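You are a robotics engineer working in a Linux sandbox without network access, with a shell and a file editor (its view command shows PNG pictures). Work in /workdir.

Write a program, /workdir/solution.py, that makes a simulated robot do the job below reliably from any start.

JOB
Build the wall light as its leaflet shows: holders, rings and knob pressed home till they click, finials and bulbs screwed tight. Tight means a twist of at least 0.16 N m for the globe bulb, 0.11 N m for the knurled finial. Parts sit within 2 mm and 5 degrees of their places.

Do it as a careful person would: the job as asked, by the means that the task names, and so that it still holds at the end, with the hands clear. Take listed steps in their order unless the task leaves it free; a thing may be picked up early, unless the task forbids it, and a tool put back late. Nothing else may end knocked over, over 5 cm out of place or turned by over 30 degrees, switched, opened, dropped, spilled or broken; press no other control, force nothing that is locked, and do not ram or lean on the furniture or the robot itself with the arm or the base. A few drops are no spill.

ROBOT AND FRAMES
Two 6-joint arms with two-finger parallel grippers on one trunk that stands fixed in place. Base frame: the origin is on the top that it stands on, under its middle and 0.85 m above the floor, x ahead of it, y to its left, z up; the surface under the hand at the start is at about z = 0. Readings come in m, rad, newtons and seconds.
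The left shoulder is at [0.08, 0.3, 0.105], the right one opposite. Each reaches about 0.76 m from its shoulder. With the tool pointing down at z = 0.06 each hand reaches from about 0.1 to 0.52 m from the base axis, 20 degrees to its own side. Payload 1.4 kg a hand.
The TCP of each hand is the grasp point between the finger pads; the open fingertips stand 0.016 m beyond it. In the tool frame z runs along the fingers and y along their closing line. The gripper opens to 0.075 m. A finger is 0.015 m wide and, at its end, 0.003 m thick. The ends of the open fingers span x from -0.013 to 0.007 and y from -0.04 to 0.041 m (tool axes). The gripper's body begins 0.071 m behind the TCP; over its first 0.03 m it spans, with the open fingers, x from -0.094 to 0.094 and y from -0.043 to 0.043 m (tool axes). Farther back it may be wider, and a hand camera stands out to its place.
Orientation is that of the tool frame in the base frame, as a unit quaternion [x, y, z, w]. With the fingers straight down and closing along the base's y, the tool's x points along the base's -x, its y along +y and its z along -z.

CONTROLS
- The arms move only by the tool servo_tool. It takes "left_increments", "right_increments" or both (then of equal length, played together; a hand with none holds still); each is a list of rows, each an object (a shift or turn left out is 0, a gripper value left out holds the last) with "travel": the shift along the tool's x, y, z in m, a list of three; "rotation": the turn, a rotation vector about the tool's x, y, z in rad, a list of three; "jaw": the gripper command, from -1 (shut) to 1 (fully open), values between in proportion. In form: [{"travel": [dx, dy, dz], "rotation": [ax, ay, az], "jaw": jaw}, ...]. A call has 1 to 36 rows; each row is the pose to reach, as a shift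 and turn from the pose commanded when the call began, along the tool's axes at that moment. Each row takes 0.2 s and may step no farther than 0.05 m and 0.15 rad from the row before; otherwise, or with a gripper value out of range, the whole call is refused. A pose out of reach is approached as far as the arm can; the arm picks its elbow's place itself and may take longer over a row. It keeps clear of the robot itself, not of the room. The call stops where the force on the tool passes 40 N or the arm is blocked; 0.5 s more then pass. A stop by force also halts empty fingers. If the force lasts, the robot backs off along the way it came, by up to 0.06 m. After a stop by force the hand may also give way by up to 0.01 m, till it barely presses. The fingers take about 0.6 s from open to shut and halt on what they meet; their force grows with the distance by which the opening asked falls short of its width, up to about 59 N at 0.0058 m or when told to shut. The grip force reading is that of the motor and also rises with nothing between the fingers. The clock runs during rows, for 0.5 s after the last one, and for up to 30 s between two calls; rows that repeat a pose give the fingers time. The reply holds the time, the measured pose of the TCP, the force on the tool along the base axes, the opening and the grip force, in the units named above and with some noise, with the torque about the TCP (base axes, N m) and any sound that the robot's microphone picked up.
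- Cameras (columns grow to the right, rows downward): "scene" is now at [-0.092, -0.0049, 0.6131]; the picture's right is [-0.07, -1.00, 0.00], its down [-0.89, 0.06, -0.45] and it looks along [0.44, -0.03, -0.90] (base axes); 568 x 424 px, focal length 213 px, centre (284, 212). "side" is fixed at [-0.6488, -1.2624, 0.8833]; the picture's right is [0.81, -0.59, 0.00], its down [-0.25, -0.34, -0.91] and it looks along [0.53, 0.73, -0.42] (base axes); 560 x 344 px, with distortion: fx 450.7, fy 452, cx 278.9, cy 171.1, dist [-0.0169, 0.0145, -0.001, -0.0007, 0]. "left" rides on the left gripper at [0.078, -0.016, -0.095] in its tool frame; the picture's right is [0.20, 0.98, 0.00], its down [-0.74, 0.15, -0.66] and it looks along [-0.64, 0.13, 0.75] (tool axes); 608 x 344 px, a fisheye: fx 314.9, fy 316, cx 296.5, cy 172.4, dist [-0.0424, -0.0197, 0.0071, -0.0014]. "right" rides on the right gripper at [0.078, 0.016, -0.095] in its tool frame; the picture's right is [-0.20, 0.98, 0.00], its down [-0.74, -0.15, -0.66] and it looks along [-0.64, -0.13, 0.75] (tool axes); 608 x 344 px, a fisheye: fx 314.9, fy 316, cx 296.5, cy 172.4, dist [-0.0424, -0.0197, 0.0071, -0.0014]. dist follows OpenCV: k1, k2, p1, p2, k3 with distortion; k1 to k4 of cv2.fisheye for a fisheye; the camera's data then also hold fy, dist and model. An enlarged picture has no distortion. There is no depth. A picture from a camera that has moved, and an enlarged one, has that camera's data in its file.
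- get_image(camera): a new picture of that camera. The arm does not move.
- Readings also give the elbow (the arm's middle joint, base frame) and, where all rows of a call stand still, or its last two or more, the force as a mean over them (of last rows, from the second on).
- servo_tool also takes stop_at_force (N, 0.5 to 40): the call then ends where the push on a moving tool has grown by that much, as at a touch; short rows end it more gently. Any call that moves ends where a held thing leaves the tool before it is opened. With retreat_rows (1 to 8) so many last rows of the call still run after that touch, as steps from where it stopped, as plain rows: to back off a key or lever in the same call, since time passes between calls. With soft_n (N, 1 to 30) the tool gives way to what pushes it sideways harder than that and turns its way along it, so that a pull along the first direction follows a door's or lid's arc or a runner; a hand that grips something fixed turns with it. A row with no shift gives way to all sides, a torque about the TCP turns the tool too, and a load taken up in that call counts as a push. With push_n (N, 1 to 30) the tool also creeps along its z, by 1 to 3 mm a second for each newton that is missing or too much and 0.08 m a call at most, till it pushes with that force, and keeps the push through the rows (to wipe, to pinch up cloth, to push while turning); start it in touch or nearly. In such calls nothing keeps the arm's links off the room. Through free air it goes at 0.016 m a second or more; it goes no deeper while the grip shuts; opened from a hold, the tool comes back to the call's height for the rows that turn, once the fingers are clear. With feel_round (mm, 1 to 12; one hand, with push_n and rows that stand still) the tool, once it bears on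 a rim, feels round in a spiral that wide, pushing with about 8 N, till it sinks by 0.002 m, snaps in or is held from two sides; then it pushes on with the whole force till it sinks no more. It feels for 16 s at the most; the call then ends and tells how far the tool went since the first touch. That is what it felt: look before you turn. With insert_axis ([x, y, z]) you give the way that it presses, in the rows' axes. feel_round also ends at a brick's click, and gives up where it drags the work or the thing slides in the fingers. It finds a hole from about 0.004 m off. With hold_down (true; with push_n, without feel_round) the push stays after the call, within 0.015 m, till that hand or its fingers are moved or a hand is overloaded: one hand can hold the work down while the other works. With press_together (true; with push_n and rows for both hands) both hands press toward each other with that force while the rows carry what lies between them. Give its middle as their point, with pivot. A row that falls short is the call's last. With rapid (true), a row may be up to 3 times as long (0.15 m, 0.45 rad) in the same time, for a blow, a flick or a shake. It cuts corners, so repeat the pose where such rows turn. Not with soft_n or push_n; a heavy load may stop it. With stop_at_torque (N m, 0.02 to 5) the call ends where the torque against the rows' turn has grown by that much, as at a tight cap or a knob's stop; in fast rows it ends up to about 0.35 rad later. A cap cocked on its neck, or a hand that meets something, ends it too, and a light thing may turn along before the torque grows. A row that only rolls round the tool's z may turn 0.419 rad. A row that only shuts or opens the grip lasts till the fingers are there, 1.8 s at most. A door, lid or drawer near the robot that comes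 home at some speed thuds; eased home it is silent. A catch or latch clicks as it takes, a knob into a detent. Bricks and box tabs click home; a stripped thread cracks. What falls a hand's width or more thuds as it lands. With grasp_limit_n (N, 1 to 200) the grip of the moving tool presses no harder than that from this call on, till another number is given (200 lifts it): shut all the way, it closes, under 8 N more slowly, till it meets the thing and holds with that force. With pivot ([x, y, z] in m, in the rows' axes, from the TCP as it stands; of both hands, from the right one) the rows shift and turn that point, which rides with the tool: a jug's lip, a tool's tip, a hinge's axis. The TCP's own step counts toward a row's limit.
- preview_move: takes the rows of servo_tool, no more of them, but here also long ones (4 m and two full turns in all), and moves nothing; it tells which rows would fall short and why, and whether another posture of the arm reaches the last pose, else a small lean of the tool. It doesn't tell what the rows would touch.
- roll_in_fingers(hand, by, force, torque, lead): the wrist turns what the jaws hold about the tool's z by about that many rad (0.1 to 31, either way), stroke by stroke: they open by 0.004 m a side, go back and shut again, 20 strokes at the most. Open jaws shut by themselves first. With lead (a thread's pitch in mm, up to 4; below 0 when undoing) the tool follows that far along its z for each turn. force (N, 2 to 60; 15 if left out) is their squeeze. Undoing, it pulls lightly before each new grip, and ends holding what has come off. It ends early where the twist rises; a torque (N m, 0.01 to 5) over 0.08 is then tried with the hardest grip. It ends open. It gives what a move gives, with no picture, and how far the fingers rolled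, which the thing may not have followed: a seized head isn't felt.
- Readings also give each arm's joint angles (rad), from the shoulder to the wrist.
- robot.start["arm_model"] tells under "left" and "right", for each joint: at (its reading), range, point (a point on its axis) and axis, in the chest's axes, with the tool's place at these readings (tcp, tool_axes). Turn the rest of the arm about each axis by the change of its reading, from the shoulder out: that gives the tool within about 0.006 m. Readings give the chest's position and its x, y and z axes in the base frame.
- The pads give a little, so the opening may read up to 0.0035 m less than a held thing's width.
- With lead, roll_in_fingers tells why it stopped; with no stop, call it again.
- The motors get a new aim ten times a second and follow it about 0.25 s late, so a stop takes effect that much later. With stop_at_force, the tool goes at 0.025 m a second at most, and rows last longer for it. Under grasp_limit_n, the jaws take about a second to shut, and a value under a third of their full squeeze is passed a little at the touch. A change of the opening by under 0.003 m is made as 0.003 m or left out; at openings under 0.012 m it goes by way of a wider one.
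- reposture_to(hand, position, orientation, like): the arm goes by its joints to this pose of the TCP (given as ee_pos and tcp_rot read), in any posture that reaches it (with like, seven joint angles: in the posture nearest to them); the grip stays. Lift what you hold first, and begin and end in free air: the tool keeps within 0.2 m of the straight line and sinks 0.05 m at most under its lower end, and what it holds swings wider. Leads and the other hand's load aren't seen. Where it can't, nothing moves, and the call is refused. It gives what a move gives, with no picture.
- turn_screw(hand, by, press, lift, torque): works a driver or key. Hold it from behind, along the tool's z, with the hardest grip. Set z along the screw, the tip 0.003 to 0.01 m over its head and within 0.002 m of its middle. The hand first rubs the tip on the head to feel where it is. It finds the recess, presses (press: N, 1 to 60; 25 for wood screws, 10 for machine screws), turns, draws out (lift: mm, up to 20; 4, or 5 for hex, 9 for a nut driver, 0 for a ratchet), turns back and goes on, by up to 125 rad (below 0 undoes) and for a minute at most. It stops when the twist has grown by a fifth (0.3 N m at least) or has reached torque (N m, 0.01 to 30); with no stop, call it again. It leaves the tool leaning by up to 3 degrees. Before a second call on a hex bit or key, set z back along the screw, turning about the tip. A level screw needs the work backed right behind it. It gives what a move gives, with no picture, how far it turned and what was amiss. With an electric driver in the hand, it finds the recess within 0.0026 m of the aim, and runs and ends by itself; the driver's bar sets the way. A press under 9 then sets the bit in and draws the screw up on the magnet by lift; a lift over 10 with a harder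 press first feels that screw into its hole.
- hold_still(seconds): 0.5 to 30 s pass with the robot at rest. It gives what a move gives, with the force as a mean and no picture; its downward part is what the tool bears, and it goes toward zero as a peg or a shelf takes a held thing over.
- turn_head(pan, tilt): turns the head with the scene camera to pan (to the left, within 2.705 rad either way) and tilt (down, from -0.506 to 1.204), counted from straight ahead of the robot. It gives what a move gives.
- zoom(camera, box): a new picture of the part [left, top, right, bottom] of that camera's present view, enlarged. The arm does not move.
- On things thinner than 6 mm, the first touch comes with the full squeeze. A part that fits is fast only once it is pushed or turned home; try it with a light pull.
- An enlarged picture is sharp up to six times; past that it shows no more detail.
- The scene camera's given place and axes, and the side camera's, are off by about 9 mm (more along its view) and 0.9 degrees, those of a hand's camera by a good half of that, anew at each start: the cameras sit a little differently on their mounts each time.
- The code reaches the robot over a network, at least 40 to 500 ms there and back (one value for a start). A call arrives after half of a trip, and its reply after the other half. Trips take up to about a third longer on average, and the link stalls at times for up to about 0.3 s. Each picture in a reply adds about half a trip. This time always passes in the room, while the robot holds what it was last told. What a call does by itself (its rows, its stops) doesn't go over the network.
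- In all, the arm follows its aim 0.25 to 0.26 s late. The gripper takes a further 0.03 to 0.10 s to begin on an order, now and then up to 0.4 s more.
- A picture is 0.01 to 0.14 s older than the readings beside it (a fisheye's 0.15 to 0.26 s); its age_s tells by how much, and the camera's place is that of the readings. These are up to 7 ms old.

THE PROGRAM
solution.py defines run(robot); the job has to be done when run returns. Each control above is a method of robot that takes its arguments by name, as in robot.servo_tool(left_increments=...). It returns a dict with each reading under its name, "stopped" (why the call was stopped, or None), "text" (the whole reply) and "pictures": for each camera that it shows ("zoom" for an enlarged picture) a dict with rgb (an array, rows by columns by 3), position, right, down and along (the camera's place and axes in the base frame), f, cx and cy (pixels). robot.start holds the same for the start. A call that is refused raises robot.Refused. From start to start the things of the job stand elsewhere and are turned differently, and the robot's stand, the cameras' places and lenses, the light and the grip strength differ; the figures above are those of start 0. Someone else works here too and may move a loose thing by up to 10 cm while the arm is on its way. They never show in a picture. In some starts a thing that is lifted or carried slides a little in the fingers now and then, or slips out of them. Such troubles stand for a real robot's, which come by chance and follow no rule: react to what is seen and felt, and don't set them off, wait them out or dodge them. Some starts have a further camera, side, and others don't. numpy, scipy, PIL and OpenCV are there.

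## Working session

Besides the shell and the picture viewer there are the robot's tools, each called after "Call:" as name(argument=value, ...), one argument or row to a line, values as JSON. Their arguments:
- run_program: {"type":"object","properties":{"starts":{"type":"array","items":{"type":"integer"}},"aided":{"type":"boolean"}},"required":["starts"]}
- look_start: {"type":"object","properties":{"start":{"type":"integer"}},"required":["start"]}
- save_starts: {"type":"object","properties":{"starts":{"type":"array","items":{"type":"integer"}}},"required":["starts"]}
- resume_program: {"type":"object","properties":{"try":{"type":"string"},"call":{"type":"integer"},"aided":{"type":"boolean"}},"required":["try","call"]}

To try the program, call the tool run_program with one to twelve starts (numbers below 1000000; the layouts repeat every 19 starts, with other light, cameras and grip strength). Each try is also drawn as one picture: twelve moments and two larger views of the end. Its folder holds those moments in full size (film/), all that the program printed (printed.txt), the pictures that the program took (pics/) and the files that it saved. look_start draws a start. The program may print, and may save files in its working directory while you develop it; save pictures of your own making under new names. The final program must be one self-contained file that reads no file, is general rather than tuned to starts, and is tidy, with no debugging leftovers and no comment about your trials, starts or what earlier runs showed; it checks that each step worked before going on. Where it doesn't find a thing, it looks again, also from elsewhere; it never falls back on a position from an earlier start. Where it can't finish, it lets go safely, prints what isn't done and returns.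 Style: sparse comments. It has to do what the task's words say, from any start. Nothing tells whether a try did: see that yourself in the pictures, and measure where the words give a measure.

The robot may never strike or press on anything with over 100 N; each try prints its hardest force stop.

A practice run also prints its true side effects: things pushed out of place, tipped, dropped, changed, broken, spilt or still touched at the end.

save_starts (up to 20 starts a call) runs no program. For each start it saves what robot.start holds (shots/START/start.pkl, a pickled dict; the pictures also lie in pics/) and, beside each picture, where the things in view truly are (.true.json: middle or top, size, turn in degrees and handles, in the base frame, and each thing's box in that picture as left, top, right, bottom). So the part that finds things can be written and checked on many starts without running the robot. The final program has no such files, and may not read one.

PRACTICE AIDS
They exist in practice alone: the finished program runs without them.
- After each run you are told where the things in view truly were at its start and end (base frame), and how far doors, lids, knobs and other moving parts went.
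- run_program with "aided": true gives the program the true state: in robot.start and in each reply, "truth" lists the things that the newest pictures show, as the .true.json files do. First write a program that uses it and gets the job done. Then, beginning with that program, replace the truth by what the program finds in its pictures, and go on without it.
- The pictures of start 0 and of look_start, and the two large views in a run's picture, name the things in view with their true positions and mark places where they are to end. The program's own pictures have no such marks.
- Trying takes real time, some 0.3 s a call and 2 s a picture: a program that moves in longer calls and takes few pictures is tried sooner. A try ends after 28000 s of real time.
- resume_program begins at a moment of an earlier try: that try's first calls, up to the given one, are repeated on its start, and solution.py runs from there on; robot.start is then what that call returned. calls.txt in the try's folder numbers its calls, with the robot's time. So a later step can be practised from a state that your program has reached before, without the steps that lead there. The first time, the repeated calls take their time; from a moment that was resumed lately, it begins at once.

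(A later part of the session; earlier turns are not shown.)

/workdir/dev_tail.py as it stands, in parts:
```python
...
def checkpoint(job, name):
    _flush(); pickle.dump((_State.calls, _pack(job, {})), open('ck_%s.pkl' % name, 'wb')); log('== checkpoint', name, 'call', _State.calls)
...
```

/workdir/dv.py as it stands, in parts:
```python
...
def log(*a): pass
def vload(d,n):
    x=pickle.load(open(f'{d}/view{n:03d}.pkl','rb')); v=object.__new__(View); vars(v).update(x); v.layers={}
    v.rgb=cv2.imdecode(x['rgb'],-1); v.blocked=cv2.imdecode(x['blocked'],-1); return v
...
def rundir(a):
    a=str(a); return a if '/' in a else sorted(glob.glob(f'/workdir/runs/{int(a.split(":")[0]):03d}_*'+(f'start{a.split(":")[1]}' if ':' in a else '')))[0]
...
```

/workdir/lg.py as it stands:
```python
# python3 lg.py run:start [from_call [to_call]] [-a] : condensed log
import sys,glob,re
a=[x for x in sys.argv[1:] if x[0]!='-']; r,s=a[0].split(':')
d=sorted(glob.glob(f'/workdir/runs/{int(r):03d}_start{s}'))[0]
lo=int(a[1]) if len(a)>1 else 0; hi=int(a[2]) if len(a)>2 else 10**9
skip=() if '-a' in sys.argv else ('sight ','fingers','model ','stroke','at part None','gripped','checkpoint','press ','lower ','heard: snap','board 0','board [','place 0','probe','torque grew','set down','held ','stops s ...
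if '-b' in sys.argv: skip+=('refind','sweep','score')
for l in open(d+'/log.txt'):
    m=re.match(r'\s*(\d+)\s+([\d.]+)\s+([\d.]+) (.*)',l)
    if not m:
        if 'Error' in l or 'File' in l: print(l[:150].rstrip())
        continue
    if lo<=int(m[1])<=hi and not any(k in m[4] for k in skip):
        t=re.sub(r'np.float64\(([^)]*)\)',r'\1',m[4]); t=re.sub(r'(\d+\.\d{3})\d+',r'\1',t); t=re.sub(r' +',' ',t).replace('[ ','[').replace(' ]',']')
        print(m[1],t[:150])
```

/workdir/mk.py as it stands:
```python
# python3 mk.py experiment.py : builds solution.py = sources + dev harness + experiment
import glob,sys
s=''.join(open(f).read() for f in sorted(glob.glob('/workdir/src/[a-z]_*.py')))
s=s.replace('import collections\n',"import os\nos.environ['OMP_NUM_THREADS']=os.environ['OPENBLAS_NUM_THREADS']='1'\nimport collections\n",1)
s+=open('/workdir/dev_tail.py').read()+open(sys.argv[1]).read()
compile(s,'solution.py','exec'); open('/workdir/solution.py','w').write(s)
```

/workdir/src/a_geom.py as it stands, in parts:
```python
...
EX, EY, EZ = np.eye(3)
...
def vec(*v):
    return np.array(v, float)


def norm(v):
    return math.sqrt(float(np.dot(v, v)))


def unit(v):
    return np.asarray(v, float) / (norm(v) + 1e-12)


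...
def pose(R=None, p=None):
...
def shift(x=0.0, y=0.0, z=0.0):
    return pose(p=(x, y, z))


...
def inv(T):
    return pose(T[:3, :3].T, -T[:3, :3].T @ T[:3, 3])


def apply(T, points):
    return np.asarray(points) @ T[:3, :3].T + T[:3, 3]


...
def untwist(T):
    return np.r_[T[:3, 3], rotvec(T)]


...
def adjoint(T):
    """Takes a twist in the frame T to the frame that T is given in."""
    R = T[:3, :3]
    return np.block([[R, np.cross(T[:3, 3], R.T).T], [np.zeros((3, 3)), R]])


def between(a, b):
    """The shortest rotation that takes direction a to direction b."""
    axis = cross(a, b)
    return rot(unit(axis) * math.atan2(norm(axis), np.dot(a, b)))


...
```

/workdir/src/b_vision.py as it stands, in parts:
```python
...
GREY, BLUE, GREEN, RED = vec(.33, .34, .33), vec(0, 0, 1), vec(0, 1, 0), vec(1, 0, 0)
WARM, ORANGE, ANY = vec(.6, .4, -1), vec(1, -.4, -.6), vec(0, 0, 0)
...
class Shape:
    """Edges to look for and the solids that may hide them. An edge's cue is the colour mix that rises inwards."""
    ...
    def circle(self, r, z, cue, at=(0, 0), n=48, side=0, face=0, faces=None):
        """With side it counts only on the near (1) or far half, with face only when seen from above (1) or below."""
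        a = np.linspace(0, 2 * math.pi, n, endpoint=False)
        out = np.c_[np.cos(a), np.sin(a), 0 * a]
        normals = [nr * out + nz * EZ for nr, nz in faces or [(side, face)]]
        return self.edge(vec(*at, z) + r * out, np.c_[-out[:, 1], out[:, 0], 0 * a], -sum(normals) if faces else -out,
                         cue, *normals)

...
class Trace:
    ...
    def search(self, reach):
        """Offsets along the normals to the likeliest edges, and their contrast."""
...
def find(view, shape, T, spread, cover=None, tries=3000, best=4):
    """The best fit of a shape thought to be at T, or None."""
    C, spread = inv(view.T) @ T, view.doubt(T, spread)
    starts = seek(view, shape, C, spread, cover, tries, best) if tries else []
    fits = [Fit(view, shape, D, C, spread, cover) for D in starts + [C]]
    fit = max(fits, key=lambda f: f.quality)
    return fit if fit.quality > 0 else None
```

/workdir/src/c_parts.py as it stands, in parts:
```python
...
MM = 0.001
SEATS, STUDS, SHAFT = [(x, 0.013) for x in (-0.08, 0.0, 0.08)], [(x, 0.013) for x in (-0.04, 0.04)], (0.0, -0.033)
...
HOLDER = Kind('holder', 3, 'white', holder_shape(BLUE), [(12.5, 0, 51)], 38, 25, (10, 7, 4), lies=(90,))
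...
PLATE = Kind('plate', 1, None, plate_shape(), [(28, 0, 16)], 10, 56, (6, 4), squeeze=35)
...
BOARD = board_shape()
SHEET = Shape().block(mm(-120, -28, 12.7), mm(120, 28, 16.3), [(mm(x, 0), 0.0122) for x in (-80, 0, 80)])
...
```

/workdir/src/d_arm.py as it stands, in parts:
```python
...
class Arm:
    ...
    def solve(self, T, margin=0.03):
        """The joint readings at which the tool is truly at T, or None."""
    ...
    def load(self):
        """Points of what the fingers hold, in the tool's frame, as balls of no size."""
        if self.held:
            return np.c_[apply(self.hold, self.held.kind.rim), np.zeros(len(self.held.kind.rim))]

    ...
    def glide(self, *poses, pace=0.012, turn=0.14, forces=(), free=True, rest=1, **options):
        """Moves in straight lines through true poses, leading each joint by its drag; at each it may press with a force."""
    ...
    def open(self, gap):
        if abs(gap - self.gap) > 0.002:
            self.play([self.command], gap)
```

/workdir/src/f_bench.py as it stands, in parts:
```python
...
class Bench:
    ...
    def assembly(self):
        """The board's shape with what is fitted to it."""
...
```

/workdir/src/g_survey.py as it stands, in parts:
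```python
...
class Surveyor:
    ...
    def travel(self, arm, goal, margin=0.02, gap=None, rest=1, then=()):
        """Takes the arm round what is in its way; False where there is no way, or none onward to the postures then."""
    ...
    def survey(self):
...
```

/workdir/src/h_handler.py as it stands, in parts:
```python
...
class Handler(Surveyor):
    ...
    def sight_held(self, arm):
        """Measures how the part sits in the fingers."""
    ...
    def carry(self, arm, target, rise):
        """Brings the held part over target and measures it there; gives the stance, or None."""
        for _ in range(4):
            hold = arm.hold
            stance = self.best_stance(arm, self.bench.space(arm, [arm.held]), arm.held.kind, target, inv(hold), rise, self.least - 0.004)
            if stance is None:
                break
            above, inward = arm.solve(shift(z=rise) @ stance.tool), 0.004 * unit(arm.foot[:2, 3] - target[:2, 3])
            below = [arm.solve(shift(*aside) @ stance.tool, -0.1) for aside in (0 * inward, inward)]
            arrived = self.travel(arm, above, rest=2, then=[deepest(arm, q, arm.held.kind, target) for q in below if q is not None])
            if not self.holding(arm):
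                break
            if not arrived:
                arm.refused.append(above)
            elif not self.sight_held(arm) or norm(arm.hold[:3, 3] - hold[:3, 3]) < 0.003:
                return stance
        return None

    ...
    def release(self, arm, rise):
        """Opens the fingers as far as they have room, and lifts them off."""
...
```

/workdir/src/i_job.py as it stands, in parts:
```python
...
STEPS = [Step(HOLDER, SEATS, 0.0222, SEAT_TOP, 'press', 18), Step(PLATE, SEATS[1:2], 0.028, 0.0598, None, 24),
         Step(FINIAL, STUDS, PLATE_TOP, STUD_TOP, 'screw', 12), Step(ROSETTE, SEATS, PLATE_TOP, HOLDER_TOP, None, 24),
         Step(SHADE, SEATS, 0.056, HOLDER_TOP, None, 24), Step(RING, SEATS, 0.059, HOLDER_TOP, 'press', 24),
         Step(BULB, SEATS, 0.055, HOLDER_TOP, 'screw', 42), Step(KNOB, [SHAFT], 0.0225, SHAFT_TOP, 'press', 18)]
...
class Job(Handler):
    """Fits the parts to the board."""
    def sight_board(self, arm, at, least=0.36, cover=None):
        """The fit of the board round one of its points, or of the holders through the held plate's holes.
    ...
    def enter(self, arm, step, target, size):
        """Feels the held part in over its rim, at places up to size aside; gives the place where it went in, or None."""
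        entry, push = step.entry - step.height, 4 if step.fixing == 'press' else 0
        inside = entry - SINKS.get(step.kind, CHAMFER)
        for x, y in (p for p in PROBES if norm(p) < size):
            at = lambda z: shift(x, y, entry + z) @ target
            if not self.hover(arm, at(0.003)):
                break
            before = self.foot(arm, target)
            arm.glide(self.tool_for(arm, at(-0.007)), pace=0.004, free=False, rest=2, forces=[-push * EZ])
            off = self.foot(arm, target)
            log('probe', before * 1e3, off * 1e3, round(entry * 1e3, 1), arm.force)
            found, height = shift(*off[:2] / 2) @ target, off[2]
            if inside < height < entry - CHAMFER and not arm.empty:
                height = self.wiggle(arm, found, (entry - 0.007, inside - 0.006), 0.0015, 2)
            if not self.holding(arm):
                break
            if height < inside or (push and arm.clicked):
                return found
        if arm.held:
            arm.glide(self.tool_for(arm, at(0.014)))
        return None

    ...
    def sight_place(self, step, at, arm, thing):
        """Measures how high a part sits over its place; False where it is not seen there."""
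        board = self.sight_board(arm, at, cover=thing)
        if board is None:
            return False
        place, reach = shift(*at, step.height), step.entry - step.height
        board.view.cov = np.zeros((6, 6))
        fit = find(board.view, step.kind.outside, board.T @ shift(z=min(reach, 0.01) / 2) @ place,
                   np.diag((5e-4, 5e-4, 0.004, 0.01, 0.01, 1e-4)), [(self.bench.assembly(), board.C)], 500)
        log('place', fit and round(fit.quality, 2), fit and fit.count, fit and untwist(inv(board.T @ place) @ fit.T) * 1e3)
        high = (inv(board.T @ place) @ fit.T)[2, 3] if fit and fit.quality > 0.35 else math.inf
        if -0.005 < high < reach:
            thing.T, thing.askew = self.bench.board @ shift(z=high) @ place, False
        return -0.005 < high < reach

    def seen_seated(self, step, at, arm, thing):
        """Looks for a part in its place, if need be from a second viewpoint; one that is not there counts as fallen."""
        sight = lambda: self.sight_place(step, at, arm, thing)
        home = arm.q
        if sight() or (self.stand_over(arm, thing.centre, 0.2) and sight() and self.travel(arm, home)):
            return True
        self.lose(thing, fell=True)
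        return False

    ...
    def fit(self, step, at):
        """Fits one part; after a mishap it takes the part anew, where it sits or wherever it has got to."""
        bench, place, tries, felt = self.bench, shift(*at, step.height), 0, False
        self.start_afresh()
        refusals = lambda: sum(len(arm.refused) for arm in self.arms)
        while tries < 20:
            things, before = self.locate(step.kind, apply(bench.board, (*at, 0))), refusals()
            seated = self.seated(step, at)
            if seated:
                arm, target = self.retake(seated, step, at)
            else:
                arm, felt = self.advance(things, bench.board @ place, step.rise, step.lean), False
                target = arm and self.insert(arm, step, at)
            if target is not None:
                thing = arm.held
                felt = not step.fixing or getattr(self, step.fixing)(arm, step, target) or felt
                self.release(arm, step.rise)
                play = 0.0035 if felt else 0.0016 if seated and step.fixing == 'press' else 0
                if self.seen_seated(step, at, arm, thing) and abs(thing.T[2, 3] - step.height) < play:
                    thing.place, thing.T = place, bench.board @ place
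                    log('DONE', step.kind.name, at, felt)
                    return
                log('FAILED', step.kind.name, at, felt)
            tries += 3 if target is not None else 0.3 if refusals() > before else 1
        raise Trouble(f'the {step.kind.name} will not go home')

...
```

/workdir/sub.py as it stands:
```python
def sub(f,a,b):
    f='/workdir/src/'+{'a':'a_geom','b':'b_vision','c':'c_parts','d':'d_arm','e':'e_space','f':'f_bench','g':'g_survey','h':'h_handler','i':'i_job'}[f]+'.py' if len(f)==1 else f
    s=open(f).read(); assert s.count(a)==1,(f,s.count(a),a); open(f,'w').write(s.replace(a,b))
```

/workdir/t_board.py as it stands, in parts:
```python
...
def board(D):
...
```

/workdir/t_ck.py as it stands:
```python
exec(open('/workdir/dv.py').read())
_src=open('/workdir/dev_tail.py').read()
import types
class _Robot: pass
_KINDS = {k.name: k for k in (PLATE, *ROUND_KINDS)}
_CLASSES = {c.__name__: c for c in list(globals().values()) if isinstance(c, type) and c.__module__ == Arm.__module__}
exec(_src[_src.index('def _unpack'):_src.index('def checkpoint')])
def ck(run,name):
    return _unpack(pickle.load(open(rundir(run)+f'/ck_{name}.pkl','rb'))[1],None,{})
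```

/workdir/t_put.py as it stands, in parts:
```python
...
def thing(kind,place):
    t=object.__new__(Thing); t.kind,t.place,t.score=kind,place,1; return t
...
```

View /workdir/tmp/a.png

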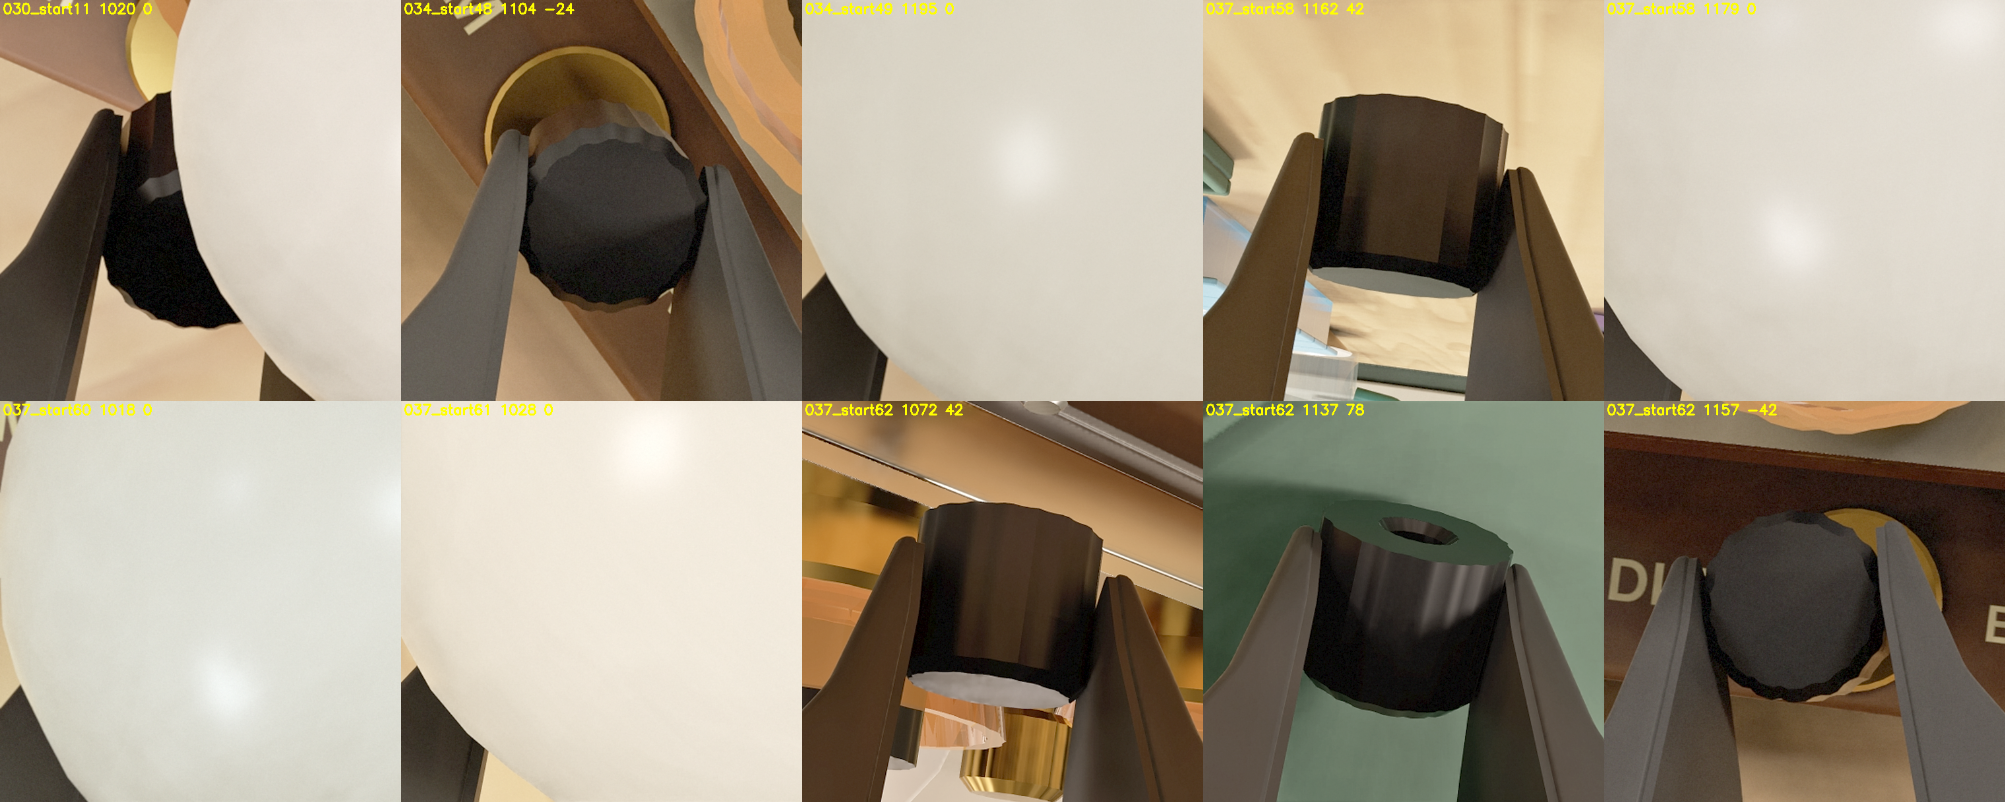

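```bash
cd /workdir && for s in 60 61 63 64 69; do grep "plan knob.*direct" -A40 runs/037_start$s/log.txt | grep -v "refind\|at part\|press\|checkpoint\|release\|left:\|end$\|heard" | cut -c1-5,19-150 | tr -s ' '; done; sed -n 160,200p src/f_bench.py
```

```text
1004 plan knob left direct cost 0.59 [144.65 654.02 7.95] lean 0 0.00 0.038 0.59 0.038 [299.72 283.94 31.5 ] 0.001
1015 gripped 0.021 28.1 [ 0.01 -0.02 -1.2 ]
1018 held knob
1019 board 0.52 344 [-0.28 0.4 0.34 8.45 -1.57 1.75]
1024 probe [-0.57 0.56 14.26] [-0.55 -0.41 1.59] 12.000000000000004 [1.9 0.6 1.4]
1031 board 0.53 328 [-0.32 0.64 0.65 7.23 -0.61 -0.67]
1031 place None None None
1033 board 0.63 413 [-0.52 0.67 0.74 9.25 -1.89 -0.81]
1033 place 0.86 128 [-0.14 -0.62 -1.65 0.79 -3.47 -0. ]
1034 DONE knob (0.0, -0.033) True
1017 plan knob left direct cost 0.72 [166.19 692.67 8.97] lean 0 0.12 0.038 0.60 0.038 [301.49 330.49 31.5 ] 0.001
1025 gripped 0.021 30.7 [-0.46 -1.61 -1.89]
1028 held knob
1029 board 0.55 292 [-0.13 0.3 0.95 5.09 1.71 -0.48]
1033 probe [ 0.01 -0.02 14.85] [-0.36 1.19 0.5 ] 12.000000000000004 [-0.7 -1.8 1.6]
1043 board 0.53 275 [0.4 0.37 1.03 5.79 1.09 0.35]
1043 place None None None
1045 board 0.72 464 [0.44 0.65 1.42 4.23 0.39 2.65]
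1045 place 0.73 102 [ 0.06 -0.29 -0.15 0.52 0.28 -0. ]
1046 DONE knob (0.0, -0.033) True
1274 plan knob left direct cost 0.62 [150.84 467.39 8.03] lean 0 0.01 0.038 0.61 0.038 [288.49 265.43 31.5 ] 0.001
1283 gripped 0.0209 30.6 [-0.14 0.86 0.3 ]
1286 held knob
1287 board 0.5 262 [-0.39 1.16 0.72 7.21 -1.39 0.63]
1292 probe [-0.17 -0.01 14.48] [-0.27 -1.52 1.51] 12.000000000000004 [ 0.8 -0.4 4.4]
1301 board 0.48 252 [-0.34 0.06 1.02 5.68 0.1 -2.04]
1301 place None None None
1303 board 0.75 501 [-0.12 0.65 1.37 9.01 -1.29 4.75]
1303 place 0.82 120 [-0.1 -0.38 -0.05 2.34 -2.7 0. ]
1304 DONE knob (0.0, -0.033) True
1041 plan knob left direct cost 0.80 [176.08 705.87 7.98] lean 0 0.11 0.032 0.68 0.038 [295.3 321.03 31.5 ] 0.001
1051 gripped 0.0212 29.0 [-0.65 -0.36 -1.41]
1054 held knob 0.02 [ -9.62 -0.07 -6.34 0.05 -11.92 -0. ]
1055 board 0.46 281 [ 1.18 -0.79 0.6 -2.89 0.58 -10.4 ]
1057 probe [ 0.15 0.01 15.36] [-0.41 0.31 1.01] 12.000000000000004 [ 0.6 -1. 2.5]
1068 board 0.45 267 [-0.11 -0.31 0.68 -3.28 -1.06 -1.12]
1068 place None None None
1070 board 0.6 401 [0.11 0.6 1.46 2.13 2.5 5.33]
1070 place 0.71 105 [ 0.18 -0.76 -1.93 2.72 -0.16 -0. ]
1071 DONE knob (0.0, -0.033) True
1096 plan knob left direct cost 0.56 [152.1 492.94 8.89] lean 0 0.01 0.038 0.55 0.038 [325.34 267.9 31.5 ] 0.001
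1102 gripped 0.0212 26.6 [-0.79 -0.41 -0.45]
1105 held knob
1106 board 0.58 368 [1.37 0.19 0.42 6.63 0.78 6.33]
1108 probe [-0.19 0.23 16.28] [-0.29 0.16 1.52] 12.000000000000004 [-0.4 0. 3.4]
1115 board 0.55 342 [-0.13 0.24 0.92 4.65 2.17 -4.18]
1115 place None None None
1117 board 0.69 456 [-0.35 1.53 0.94 11.04 0.18 1. ]
1117 place 0.85 126 [-0.1 -0.24 0.4 0.36 -3.16 -0. ]
1118 DONE knob (0.0, -0.033) True

    def move_board(self, T):
        self.board = T
        for thing in self.things:
            if thing.fitted:
                thing.T = T @ thing.place

    def assembly(self):
        """The board's shape with what is fitted to it."""
        fitted = [t for t in self.things if t.fitted]
        shape = board_shape(self.covered)
        for thing in fitted:
            shaded = thing.kind is ROSETTE and any(t.kind is SHADE and t.place[0, 3] == thing.place[0, 3] for t in fitted)
            shape.add(thing.kind.outside, *thing.place[:3, 3], edges=not shaded)
        return shape

    def loose(self, kind=None):
        return [t for t in self.things if not t.fitted and kind in (None, t.kind)]

    def missing(self, least=0.5):
        known = [t.kind for t in self.things if t.fitted or (t.likely and t.score > least)]
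        return [k for k in (PLATE, *ROUND_KINDS) if known.count(k) < k.count]

    def take_in(self, view, kinds, widely=False):
        """Adds the parts that a view shows on open ground; widely, also the plain ones among the other things."""
        found = []
        if PLATE in kinds:
            fits = [rest_fit(view, PLATE, shift(z=self.floor(T[:2, 3])) @ T, 0.008, 2000)
                    for T in plate_guesses(view, self.open_ground)]
            fits = [f for f in fits if f and f.score > 0.45 and not within(self.board, (0.13, 0.045), apply(f.T, PLATE.rim)[:, :2]).any()]
            found += sorted(fits, key=lambda f: -f.score)[:1]
        for kind in (k for k in ROUND_KINDS if k in kinds):
            taken = [(t.kind, t.T) for t in self.things if t.fitted or (t.kind not in kinds and t.score > 0.55)]
            taken += [(f.kind, f.T) for f in found if f.score > 0.65 or f.kind is PLATE]
            found += spot(view, kind, self.floor, self.open_ground, taken)
            if widely:
                found += [f for f in spot(view, kind, self.floor, self.outskirts, taken, 5) if f.score > 0.63]
        self.enlist(found)

    def take_in_fallen(self, view, lost):
        """Adds what looks like a part that has fallen: it may lie askew, and on the board."""
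```

```bash
cd /workdir && cat > t_hold3.py <<'E'
exec(open('/workdir/t_ck.py').read())
import re
np.set_printoptions(precision=1)
for d in sorted(sum((glob.glob('/workdir/runs/%03d_*'%int(a)) for a in sys.argv[1:]),[])):
    L=open(d+'/log.txt').read().splitlines(); want={}
    for l in L:
        m=re.search(r'held holder (\S+) \[(.*?)\] (\S+) \[(.*?)\]',l)
        if m: held='%s/%s t%.0f'%(m[1],m[3],float(m[2].split()[4]))
        m=re.search(r'press \d+ \[(.*?)\]',l)
        if m: pr=m[1]
        m=re.search(r'DONE holder \((\S+),',l)
        if m: want[int(l.split()[0])]=float(m[1]),held,np.array(pr.split(),float)
    k=0
    for f in sorted(glob.glob(d+'/view*.pkl'))[:200]:
        x=pickle.load(open(f,'rb'))
        if x['call'] in want:
            v=vload(d,x['n']); X,held,pr=want[x['call']]; bench=ck(d,'holder%d'%round(X/.08+1)).bench
            cover=[(HOLDER.outside,inv(v.T)@t.T) for t in bench.things if t.fitted]
            b=find(v,BOARD,bench.board,np.diag(vec(.001,.001,.0005,.002,.002,.008)),cover,300); v.cov*=0
            P=b.T@shift(X,.013,.0222)
            h=find(v,HOLDER.outside,P,np.diag((4e-4,4e-4,3e-4,.025,.025,1e-4)),[(BOARD,b.C)],500)
            top=(apply(h.T,EZ*.051)-apply(P,EZ*.051))*1e3
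            print(d[-11:],'%3d q%.2f'%(X*1e3,h.quality),'top',top,'|%.1f|'%norm(top[:2]),'foot',(h.T[:2,3]-P[:2,3])*1e3,'pressed',pr,held)
E
python3 t_hold3.py 38 39
```

```text
038_start55 -80 q0.76 top [ 0.9 -0.4  0.1] |1.0| foot [0.1 0.2] pressed [-0.3  0.3 -1.3] 0.69/0.69 t-14
038_start55   0 q0.65 top [-0.2  0.2  0.2] |0.3| foot [0.1 0.1] pressed [ 0.3  0.  -3.2] 0.67/0.67 t11
038_start55  80 q0.75 top [ 0.3 -0.5  0.1] |0.6| foot [-0.2  0. ] pressed [-0.2 -0.1 -2.8] 0.72/0.72 t-12
038_start56 -80 q0.82 top [0.1 0.  0.4] |0.1| foot [-0.  -0.1] pressed [-0.1  0.3 -1.9] 0.78/0.78 t10
038_start56   0 q0.76 top [1.7 0.1 0.4] |1.7| foot [ 0.3 -0.2] pressed [ 0.4  0.1 -0.1] 0.79/0.79 t12
038_start56  80 q0.57 top [1.7 0.4 0.1] |1.8| foot [-0.1 -0.3] pressed [0.4 0.4 1.6] 0.81/0.80 t10
038_start59 -80 q0.72 top [-0.9  0.6  0.3] |1.1| foot [-0.1  0.1] pressed [ 0.4 -0.2 -0.1] 0.84/0.84 t24
038_start59   0 q0.79 top [ 1.2 -0.7  0.3] |1.4| foot [ 0.1 -0. ] pressed [ 0.8 -0.5 -0.9] 0.76/0.80 t2
038_start59  80 q0.89 top [ 0.5 -0.1  0.5] |0.5| foot [0.1 0.1] pressed [ 0.4 -0.  -0.2] 0.84/0.90 t23
038_start61 -80 q0.83 top [ 1.2 -0.2  0.4] |1.2| foot [ 0. -0.] pressed [ 0.5  0.3 -2.5] 0.76/0.85 t-2
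038_start61   0 q0.86 top [0.3 0.  0.3] |0.3| foot [0.  0.1] pressed [-0.3  0.1 -2.6] 0.80/0.87 t-6
038_start61  80 q0.75 top [1.7 1.5 0.4] |2.3| foot [0.  0.2] pressed [-0.   0.6 -0.7] 0.73/0.74 t-10
038_start65 -80 q0.74 top [-0.8 -0.1  0.3] |0.8| foot [-0.3 -0. ] pressed [ 0.7  0.9 -3.1] 0.92/0.92 t0
038_start65   0 q0.75 top [ 0.8 -0.2  0.4] |0.8| foot [0.1 0.2] pressed [0.6 0.1 0.2] 0.82/0.83 t1
038_start65  80 q0.80 top [-0.3 -0.2  0.2] |0.4| foot [-0.2 -0.1] pressed [ 0.  -0.1  0.7] 0.78/0.78 t18
038_start66 -80 q0.71 top [-1.1  0.5  0.2] |1.2| foot [-0.3 -0. ] pressed [ 0.4 -0.3 -2.8] 0.70/0.81 t-7
038_start66   0 q0.72 top [ 0.6 -0.5  0.2] |0.8| foot [-0.1 -0. ] pressed [-0.  -0.1 -1.6] 0.72/0.69 t15
038_start66  80 q0.80 top [ 0.2 -0.   0.3] |0.2| foot [-0.   0.1] pressed [-0.1 -0.8 -1.8] 0.68/0.70 t-11
039_start55 -80 q0.74 top [-0.2  0.3  0.1] |0.4| foot [0.1 0.3] pressed [-0.2  0.4 -1.5] 0.67/0.69 t-11
039_start55   0 q0.60 top [-0.4  0.3  0.2] |0.5| foot [0.1 0.2] pressed [-0.3  0.2 -1.6] 0.79/0.81 t11
039_start55  80 q0.70 top [ 0.5 -0.2  0.1] |0.5| foot [0.1 0.2] pressed [ 0.3 -0.3 -2.7] 0.68/0.71 t-4
039_start56 -80 q0.75 top [ 0.8 -0.1  0.4] |0.8| foot [ 0.1 -0.2] pressed [ 0.6  0.6 -1.4] 0.84/0.77 t6
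039_start56   0 q0.75 top [-0.3 -0.3  0.3] |0.4| foot [ 0.1 -0.2] pressed [-0.1  0.2 -1.5] 0.71/0.70 t7
039_start56  80 q0.64 top [ 0.  -0.1  0.3] |0.1| foot [ 0.2 -0.4] pressed [ 0.4  0.3 -2. ] 0.79/0.77 t26
039_start61 -80 q0.78 top [ 0.5 -0.3  0.3] |0.6| foot [-0.2  0. ] pressed [ 0.1  0.5 -1.1] 0.82/0.84 t3
039_start61   0 q0.80 top [-0.2  0.2  0.4] |0.3| foot [0.1 0.1] pressed [ 0.1  0.3 -2.5] 0.74/0.80 t-7
039_start61  80 q0.63 top [1.9 1.7 0.2] |2.6| foot [0.  0.1] pressed [ 0.5  1.  -0.5] 0.77/0.76 t-7
039_start65 -80 q0.77 top [-1.   0.2  0.3] |1.0| foot [-0.2  0.1] pressed [-0.   0.3 -0.9] 0.82/0.84 t-7
039_start65   0 q0.71 top [-2.2 -0.2  0. ] |2.2| foot [-0.4 -0.2] pressed [ 0.2  0.3 -2. ] 0.78/0.90 t-10
039_start65  80 q0.74 top [2.3 0.7 0.4] |2.4| foot [0.  0.2] pressed [1.  0.4 0.1] 0.75/0.82 t-2
```

```bash
cd /workdir && ls runs/039_start61 | grep -v view; sed -n 225,228p runs/039_start61/calls.txt | cut -c1-400; python3 lg.py 39:61 195 226 -a | tail -16
cat > t_hold4.py <<'E'
exec(open('/workdir/t_ck.py').read())
np.set_printoptions(precision=1)
for (d,call),n,G in pickle.load(open('/workdir/tmp/hold.pkl','rb')):
    if d[:3]=='037' or d[-2:] not in ('56','61','65'): continue
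    v=vload('/workdir/runs/'+d,n); v.cov*=0
    C=inv(v.eye)@inv(G); about=adjoint(G@pose(p=apply(inv(G),EZ*HOLDER.grip)))
    f=find(v,HOLDER.outside,v.T@C,about*vec(.0024,.0005,.002,.008,.05,.008),tries=3000)
    l=[l for l in open('/workdir/runs/'+d+'/log.txt') if 'held holder' in l and int(l.split()[0])==call][0]
    print(d,call,'%.2f'%f.quality,np.linalg.solve(about,untwist(inv(C)@f.C))[:5]*1e3,'tool x',(v.T@inv(v.eye))[:2,0],' '.join(l[30:].split()))
E
python3 t_hold4.py
```

```text
calls.txt
ck_holder0.pkl
ck_holder1.pkl
ck_holder2.pkl
ck_survey.pkl
film
film.png
log.txt
pics
printed.txt
solution.py
225 470.5 s servo_tool
226 471.3 s servo_tool
227 472.9 s servo_tool
228 473.8 s servo_tool
200 at part None [0.21 0.46 1.33] [0.3 3.2 1.8]
201 gripped 0.024 30.7 [-0.11 0.39 0.43]
205 held holder 0.77 [-0.47 0.09 -0.9 -0.66 -6.98 -0.] 0.76 [-0.38 0.07 -1.01 -0.81 -8.57 -0.]
206 board 0.89 623 [-0.62 -1.04 -0.2 -4.69 0.67 0.16]
211 probe [-1.06 0.55 13.46] [0.53 0.95 6.36] 9.8 [0.3 0.2 8.4]
213 press 6 [0.32 0.49 4.8] [-0.9 0.4 11.] 0.024
214 press 12 [0.37 1.14 3.9] [0.1 -0.2 15.7] 0.024
215  * servo_tool None ['heard: snap']
215 press 18 [0.52 0.96 -0.46] [-0.8 1. 20.1] 0.024
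217 release 0.037 0.036
219 board 0.84 554 [0.46 0.07 -0.38 -3.55 -0.44 -1.39]
219 place 0.79 114 [-0.24 -0.09 2.19 6.13 -4.2 0.]
219 DONE holder (0.08, 0.013) True
219 == checkpoint holder2 call 219
219 plan plate left direct cost 0.94 [401.03 606.35 14.64] lean 0 0.61 0.072 0.18 0.066 [284.36 288.04 36.] 0.001
221 refind plate [0.95] [-0.36 -0.33 -1.09] [-0. 0. 1.] True
038_start56 152 0.98 [-0.5 -0.1 -1.2 -1.1 -2.4] tool x [-1.  -0.2] 0.78 [ 0.04 -0. -0.85 2.87 9.62 0.01] 0.78 [-0.02 0.06 -0.63 4.42 8.63 0.02]
038_start56 214 0.96 [ 0.4 -0.1 -0.7  7.2  2.2] tool x [-1.  -0.1] 0.79 [ 1.35 -0.06 -0.05 9.44 11.5 0.02] 0.79 [ 1.39 -0.06 -0.11 9.49 10.96 0.02]
038_start56 259 0.98 [-0.8 -0.1 -0.7  0.8  2.9] tool x [-1.   0.1] 0.81 [-0.83 -0.04 -2.23 3.53 10.39 -0.01] 0.80 [-3.13 0.37 1.21 2.87 32.77 0. ]
038_start61 112 0.94 [ 0.3 -0.  -0.7  1.   4.5] tool x [-1.   0.1] 0.76 [-0.34 0.07 -0.7 1.92 -1.95 -0.01] 0.85 [-0.14 0. -1.95 3.01 7.48 -0.01]
038_start61 166 0.96 [-0.2 -0.1 -0.9  0.2  2.2] tool x [-1.   0.1] 0.80 [-0.19 0. -0.75 0.4 -5.61 -0. ] 0.87 [-1.89 0.3 0.97 2.69 24.84 -0.01]
038_start61 213 0.94 [-1.4 -0.1  1.8 -2.4 -3.5] tool x [-0.8 -0.6] 0.73 [-0.39 -0.07 1.14 -3.18 -9.97 -0.01] 0.74 [-0.5 -0.05 1.27 -2.79 -8.39 -0.01]
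038_start65 138 0.96 [-0.9 -0.1  3.5 -6.7 -2.2] tool x [-1.   0.2] 0.79 [-0.77 -0.06 1.44 -4.37 4.25 -0. ] 0.92 [-2.92 0.37 4.84 -1.99 24.98 -0.01]
038_start65 213 0.50 [  5.8  -0.8   6.7  13.1 -64.9] tool x [-1.  -0.1] 0.35 [ -0.33 -0.66 0.86 4.33 -29.88 -0.03] 0.82 [-1.73 -0.36 15.44 24.79 27.8 -0.03]
038_start65 279 0.96 [ 1.3 -0.1 -0.7  2.5  4.6] tool x [-1.  -0.3] 0.78 [ 1.26 -0.06 0.07 4.77 17.85 0.02] 0.78 [ 1.29 -0.06 0.04 4.79 17.65 0.02]
039_start56 155 0.98 [-0.2 -0.1 -1.  -0.5 -6.5] tool x [-1.  -0.2] 0.84 [-0.63 0.03 -0.97 3.44 5.57 0.01] 0.77 [-0.97 0.07 0.27 0.04 -0.97 -0. ]
039_start56 228 0.98 [-0.4 -0.1 -1.3 -9.3  4.1] tool x [-1.  -0.1] 0.71 [-0.72 0.11 -1.71 -2.63 6.86 0.02] 0.70 [-2.44 0.27 0.64 -6.64 27.58 0.05]
039_start56 287 0.95 [-0.6 -0.2 -1.1 -3.5 -2.7] tool x [-1.   0.1] 0.79 [-2.86 0.28 -0.13 -0.23 26.1 0. ] 0.77 [-3.13 0.29 0.2 -1.22 28.75 0. ]
039_start61 121 0.97 [-0.3  0.   1.9  1.3 -6.4] tool x [-1.   0.1] 0.82 [-0.11 0.04 1.76 3.18 2.7 0.01] 0.84 [-0.2 0.06 1.89 3.21 3.93 0.01]
039_start61 158 0.96 [-0.9  0.  -0.5 -0.4 -3. ] tool x [-1.   0.1] 0.74 [-1.12 0.1 -1.53 -0.07 -6.55 -0. ] 0.80 [-2.88 0.45 0.29 2.21 25.42 -0. ]
039_start61 205 0.93 [-0.   0.1 -0.8 -0.7  0.4] tool x [-0.8 -0.6] 0.77 [-0.47 0.09 -0.9 -0.66 -6.98 -0. ] 0.76 [-0.38 0.07 -1.01 -0.81 -8.57 -0. ]
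039_start65 115 0.97 [-0.9 -0.1 -1.  -2.7  0.8] tool x [-1.   0.2] 0.82 [-0.89 0.04 -1.28 -1.88 -6.84 0.01] 0.84 [-2.74 0.4 0.59 0.68 24.44 -0. ]
039_start65 172 0.98 [-1.4 -0.1 -1.   4.7 -1.7] tool x [-1.  -0.1] 0.78 [ -0.91 -0.02 -1.48 4.38 -10.46 -0.03] 0.90 [-2.86 0.37 0.53 7.7 22.2 -0.02]
039_start65 233 0.97 [-1.  -0.1 -1.   2.   0.3] tool x [-0.9 -0.3] 0.77 [-2.17 -0.02 -2.31 2.37 -6.88 -0.02] 0.82 [-4.09 0.37 -0.37 5.19 25.74 -0.02]
```

```bash
cd /workdir && cat > t_pl2.py <<'E'
exec(open('/workdir/t_ck.py').read())
import re
TOP=Shape().circle(0.00875,-MM,-BLUE,(0,0),60).circle(0.0117,0,ANY,(0,0),60)
np.set_printoptions(precision=1)
for s in sys.argv[1:]:
    d=rundir(s); job=ck(s,'holder2'); bench=job.bench
    lines=open(d+'/log.txt').read().splitlines()
    calls=[int(l.split()[0]) for l in lines if 'held plate' in l]
    vs={}
    for f in sorted(glob.glob(d+'/view*.pkl')):
        x=pickle.load(open(f,'rb'))
        if x['call'] in calls: vs[x['call']]=vload(d,x['n'])
    out=[]
    for c in calls:
        v=vs[c]; T=bench.board@shift(0,.013,.0634)
        if norm((v.T@inv(v.eye))[:3,3]-T[:3,3]-.02*EZ)>0.006: continue
        v.cov*=0
        p=find(v,PLATE.shape,T,np.diag([.002,.002,.002,.01,.04,.01]),tries=4000); o=[]
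        for x in (-.08,0,.08):
            g=pose(bench.board[:3,:3],apply(p.T,(x,0,0))*(1,1,0)+EZ*.0732)
            t=find(v,TOP,g,np.diag([.001,.001,1e-5,1e-5,1e-5,1e-5]),[(SHEET,p.C)],300)
            o.append(untwist(inv(g)@t.T)[:2]*1e3)
        out.append('%s'%(o[1]-(o[0]+o[2])/2))
    print(s,' '.join(out))
E
python3 t_pl2.py 39:65 39:61 38:61 38:56 38:59 39:55| cut -c1-200
```

```text
39:65 [0.1 2.2] [-0.4  2.2] [0.6 2.4] [0.2 2.6] [0.3 2.5] [0.5 2.1] [0.4 2.1] [0.3 2.1] [-0.3  1.4]
39:61 [0.5 0.9] [0.4 0.7] [0.2 0.1] [0.2 0.3] [-0.5  0.1] [ 0.7 -0. ] [0.2 0.1] [-0.   0.1] [0.5 0.3]
38:61 [-0.   0.8] [0.1 0.6] [0.1 0.6] [0.5 0.6] [0.6 0.5] [0.  0.5] [0.3 0.5] [0.3 0.4] [0.3 0.5] [0.3 0.4] [0.3 0.4] [0.6 0.5]
38:56 [-1.1 -0. ] [-0.3  0.2] [-0.4 -0. ] [-0.8 -0.3] [ 0.5 -0.4] [-0.6 -0.5] [-0.4 -0.5] [-0.8  0.2] [-0.7  0.3] [-0.1  0.1] [-1.4 -0.1] [-1.3 -0.2]
38:59 [2.2 0.5] [1.3 0.4] [1.3 0.5] [1.9 0.4] [2.  0.3] [1.  0.3] [1.  0.1] [1.  0.3] [1.2 0.3] [0.5 0.6] [0.6 0.1] [0.5 0.1]
39:55 [0.1 0.4] [-0.3 -0.4] [0.7 0. ] [-0.3 -0. ] [-0.3 -0.5] [ 0.3 -0.2] [-0.1 -0.5] [-0.4 -0.4] [0.5 0. ]
```

```bash
cd /workdir
cat > tmp/e.py <<'E'
exec(open('sub.py').read())
sub('i','''        """Measures how high a part sits over its place; False where it is not seen there."""
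        board = self.sight_board(arm, at, cover=thing)
        if board is None:
            return False
        place, reach = shift(*at, step.height), step.entry - step.height
        board.view.cov = np.zeros((6, 6))
        fit = find(board.view, step.kind.outside, board.T @ shift(z=min(reach, 0.01) / 2) @ place,
                   np.diag((5e-4, 5e-4, 0.004, 0.01, 0.01, 1e-4)), [(self.bench.assembly(), board.C)], 500)
        log('place', fit and round(fit.quality, 2), fit and fit.count, fit and untwist(inv(board.T @ place) @ fit.T) * 1e3)
        high = (inv(board.T @ place) @ fit.T)[2, 3] if fit and fit.quality > 0.35 else math.inf
        if -0.005 < high < reach:
            thing.T, thing.askew = self.bench.board @ shift(z=high) @ place, False
        return -0.005 < high < reach
''','''        """A part's pose in the frame of its place; None where it is not seen there."""
        board = self.sight_board(arm, at, cover=thing)
        if board is None:
            return None
        place, reach = shift(*at, step.height), step.entry - step.height
        board.view.cov, (side, tilt) = np.zeros((6, 6)), (3e-4, 0.03) if step.kind is HOLDER else (5e-4, 0.01)
        fit = find(board.view, step.kind.outside, board.T @ shift(z=min(reach, 0.01) / 2) @ place,
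                   np.diag((side, side, 0.004, tilt, tilt, 1e-4)), [(self.bench.assembly(), board.C)], 1000)
        off = inv(board.T @ place) @ fit.T if fit and fit.quality > 0.35 else None
        log('place', fit and round(fit.quality, 2), fit and fit.count, off is not None and (untwist(off) * 1e3, apply(off, step.kind.height * EZ)[:2] * 1e3))
        if off is None or not -0.005 < off[2, 3] < reach:
            return None
        thing.T, thing.askew = self.bench.board @ shift(z=off[2, 3]) @ place, False
        return off

    def straighten(self, arm, step, at):
        """Sets the held holder upright in its seat, where it stays as it is left."""
        for _ in range(4):
            off, place = self.sight_place(step, at, arm, arm.held), self.bench.board @ shift(*at, step.height)
            top = EZ if off is None else apply(off, HOLDER.height * EZ)
            if not 0.0006 < norm(top[:2]) < 0.005:
                break
            arm.glide(place @ pose(between(unit(top), EZ)) @ inv(place) @ arm.tool, free=False, rest=2)
            log('straighten', arm.force, arm.torque)
''')
sub('i','sight = lambda: self.sight_place(step, at, arm, thing)','sight = lambda: self.sight_place(step, at, arm, thing) is not None')
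sub('i','''                self.release(arm, step.rise)
                play''','''                if felt and step.kind is HOLDER:
                    self.straighten(arm, step, at)
                self.release(arm, step.rise)
                play''')
sub('i','''found, height = shift(*off[:2] / 2) @ target, off[2]''','''found, height = shift(*off[:2] / 2 * (step.kind is not HOLDER)) @ target, off[2]''')
sub('h','''        """Brings the held part over target and measures it there; gives the stance, or None."""
        for _ in range(4):''','''        """Brings the held part over target and measures it there, or higher up where it is hidden; gives the stance, or None."""
        raised = False
        for _ in range(5):''')
sub('h','''            elif not self.sight_held(arm) or norm(arm.hold[:3, 3] - hold[:3, 3]) < 0.003:
                return stance''','''            elif not self.sight_held(arm) and not raised:
                raised, aloft = True, arm.solve(shift(z=0.06) @ arm.tool)
                if aloft is not None and self.travel(arm, aloft, rest=2):
                    self.sight_held(arm)
            elif norm(arm.hold[:3, 3] - hold[:3, 3]) < 0.003:
                return stance''')
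E
python3 tmp/e.py; grep -n "def between" -A8 src/a_geom.py
cat > ex/p4.py <<'E'
def develop(robot):
    job = Job(robot); job.survey(); checkpoint(job, 'survey')
    for k, at in enumerate(SEATS):
        job.fit(STEPS[0], at); checkpoint(job, 'holder%d' % k)
    job.fit(STEPS[1], SEATS[1]); checkpoint(job, 'plate0')
E
python3 mk.py ex/p4.py; python3 -c "import solution"
```

```text
86:def between(a, b):
87-    """The shortest rotation that takes direction a to direction b."""
88-    axis = cross(a, b)
89-    return rot(unit(axis) * math.atan2(norm(axis), np.dot(a, b)))
90-
91-
92-def angle_of(a, b):
93-    return math.atan2(norm(cross(a, b)), np.dot(a, b))
94-
```

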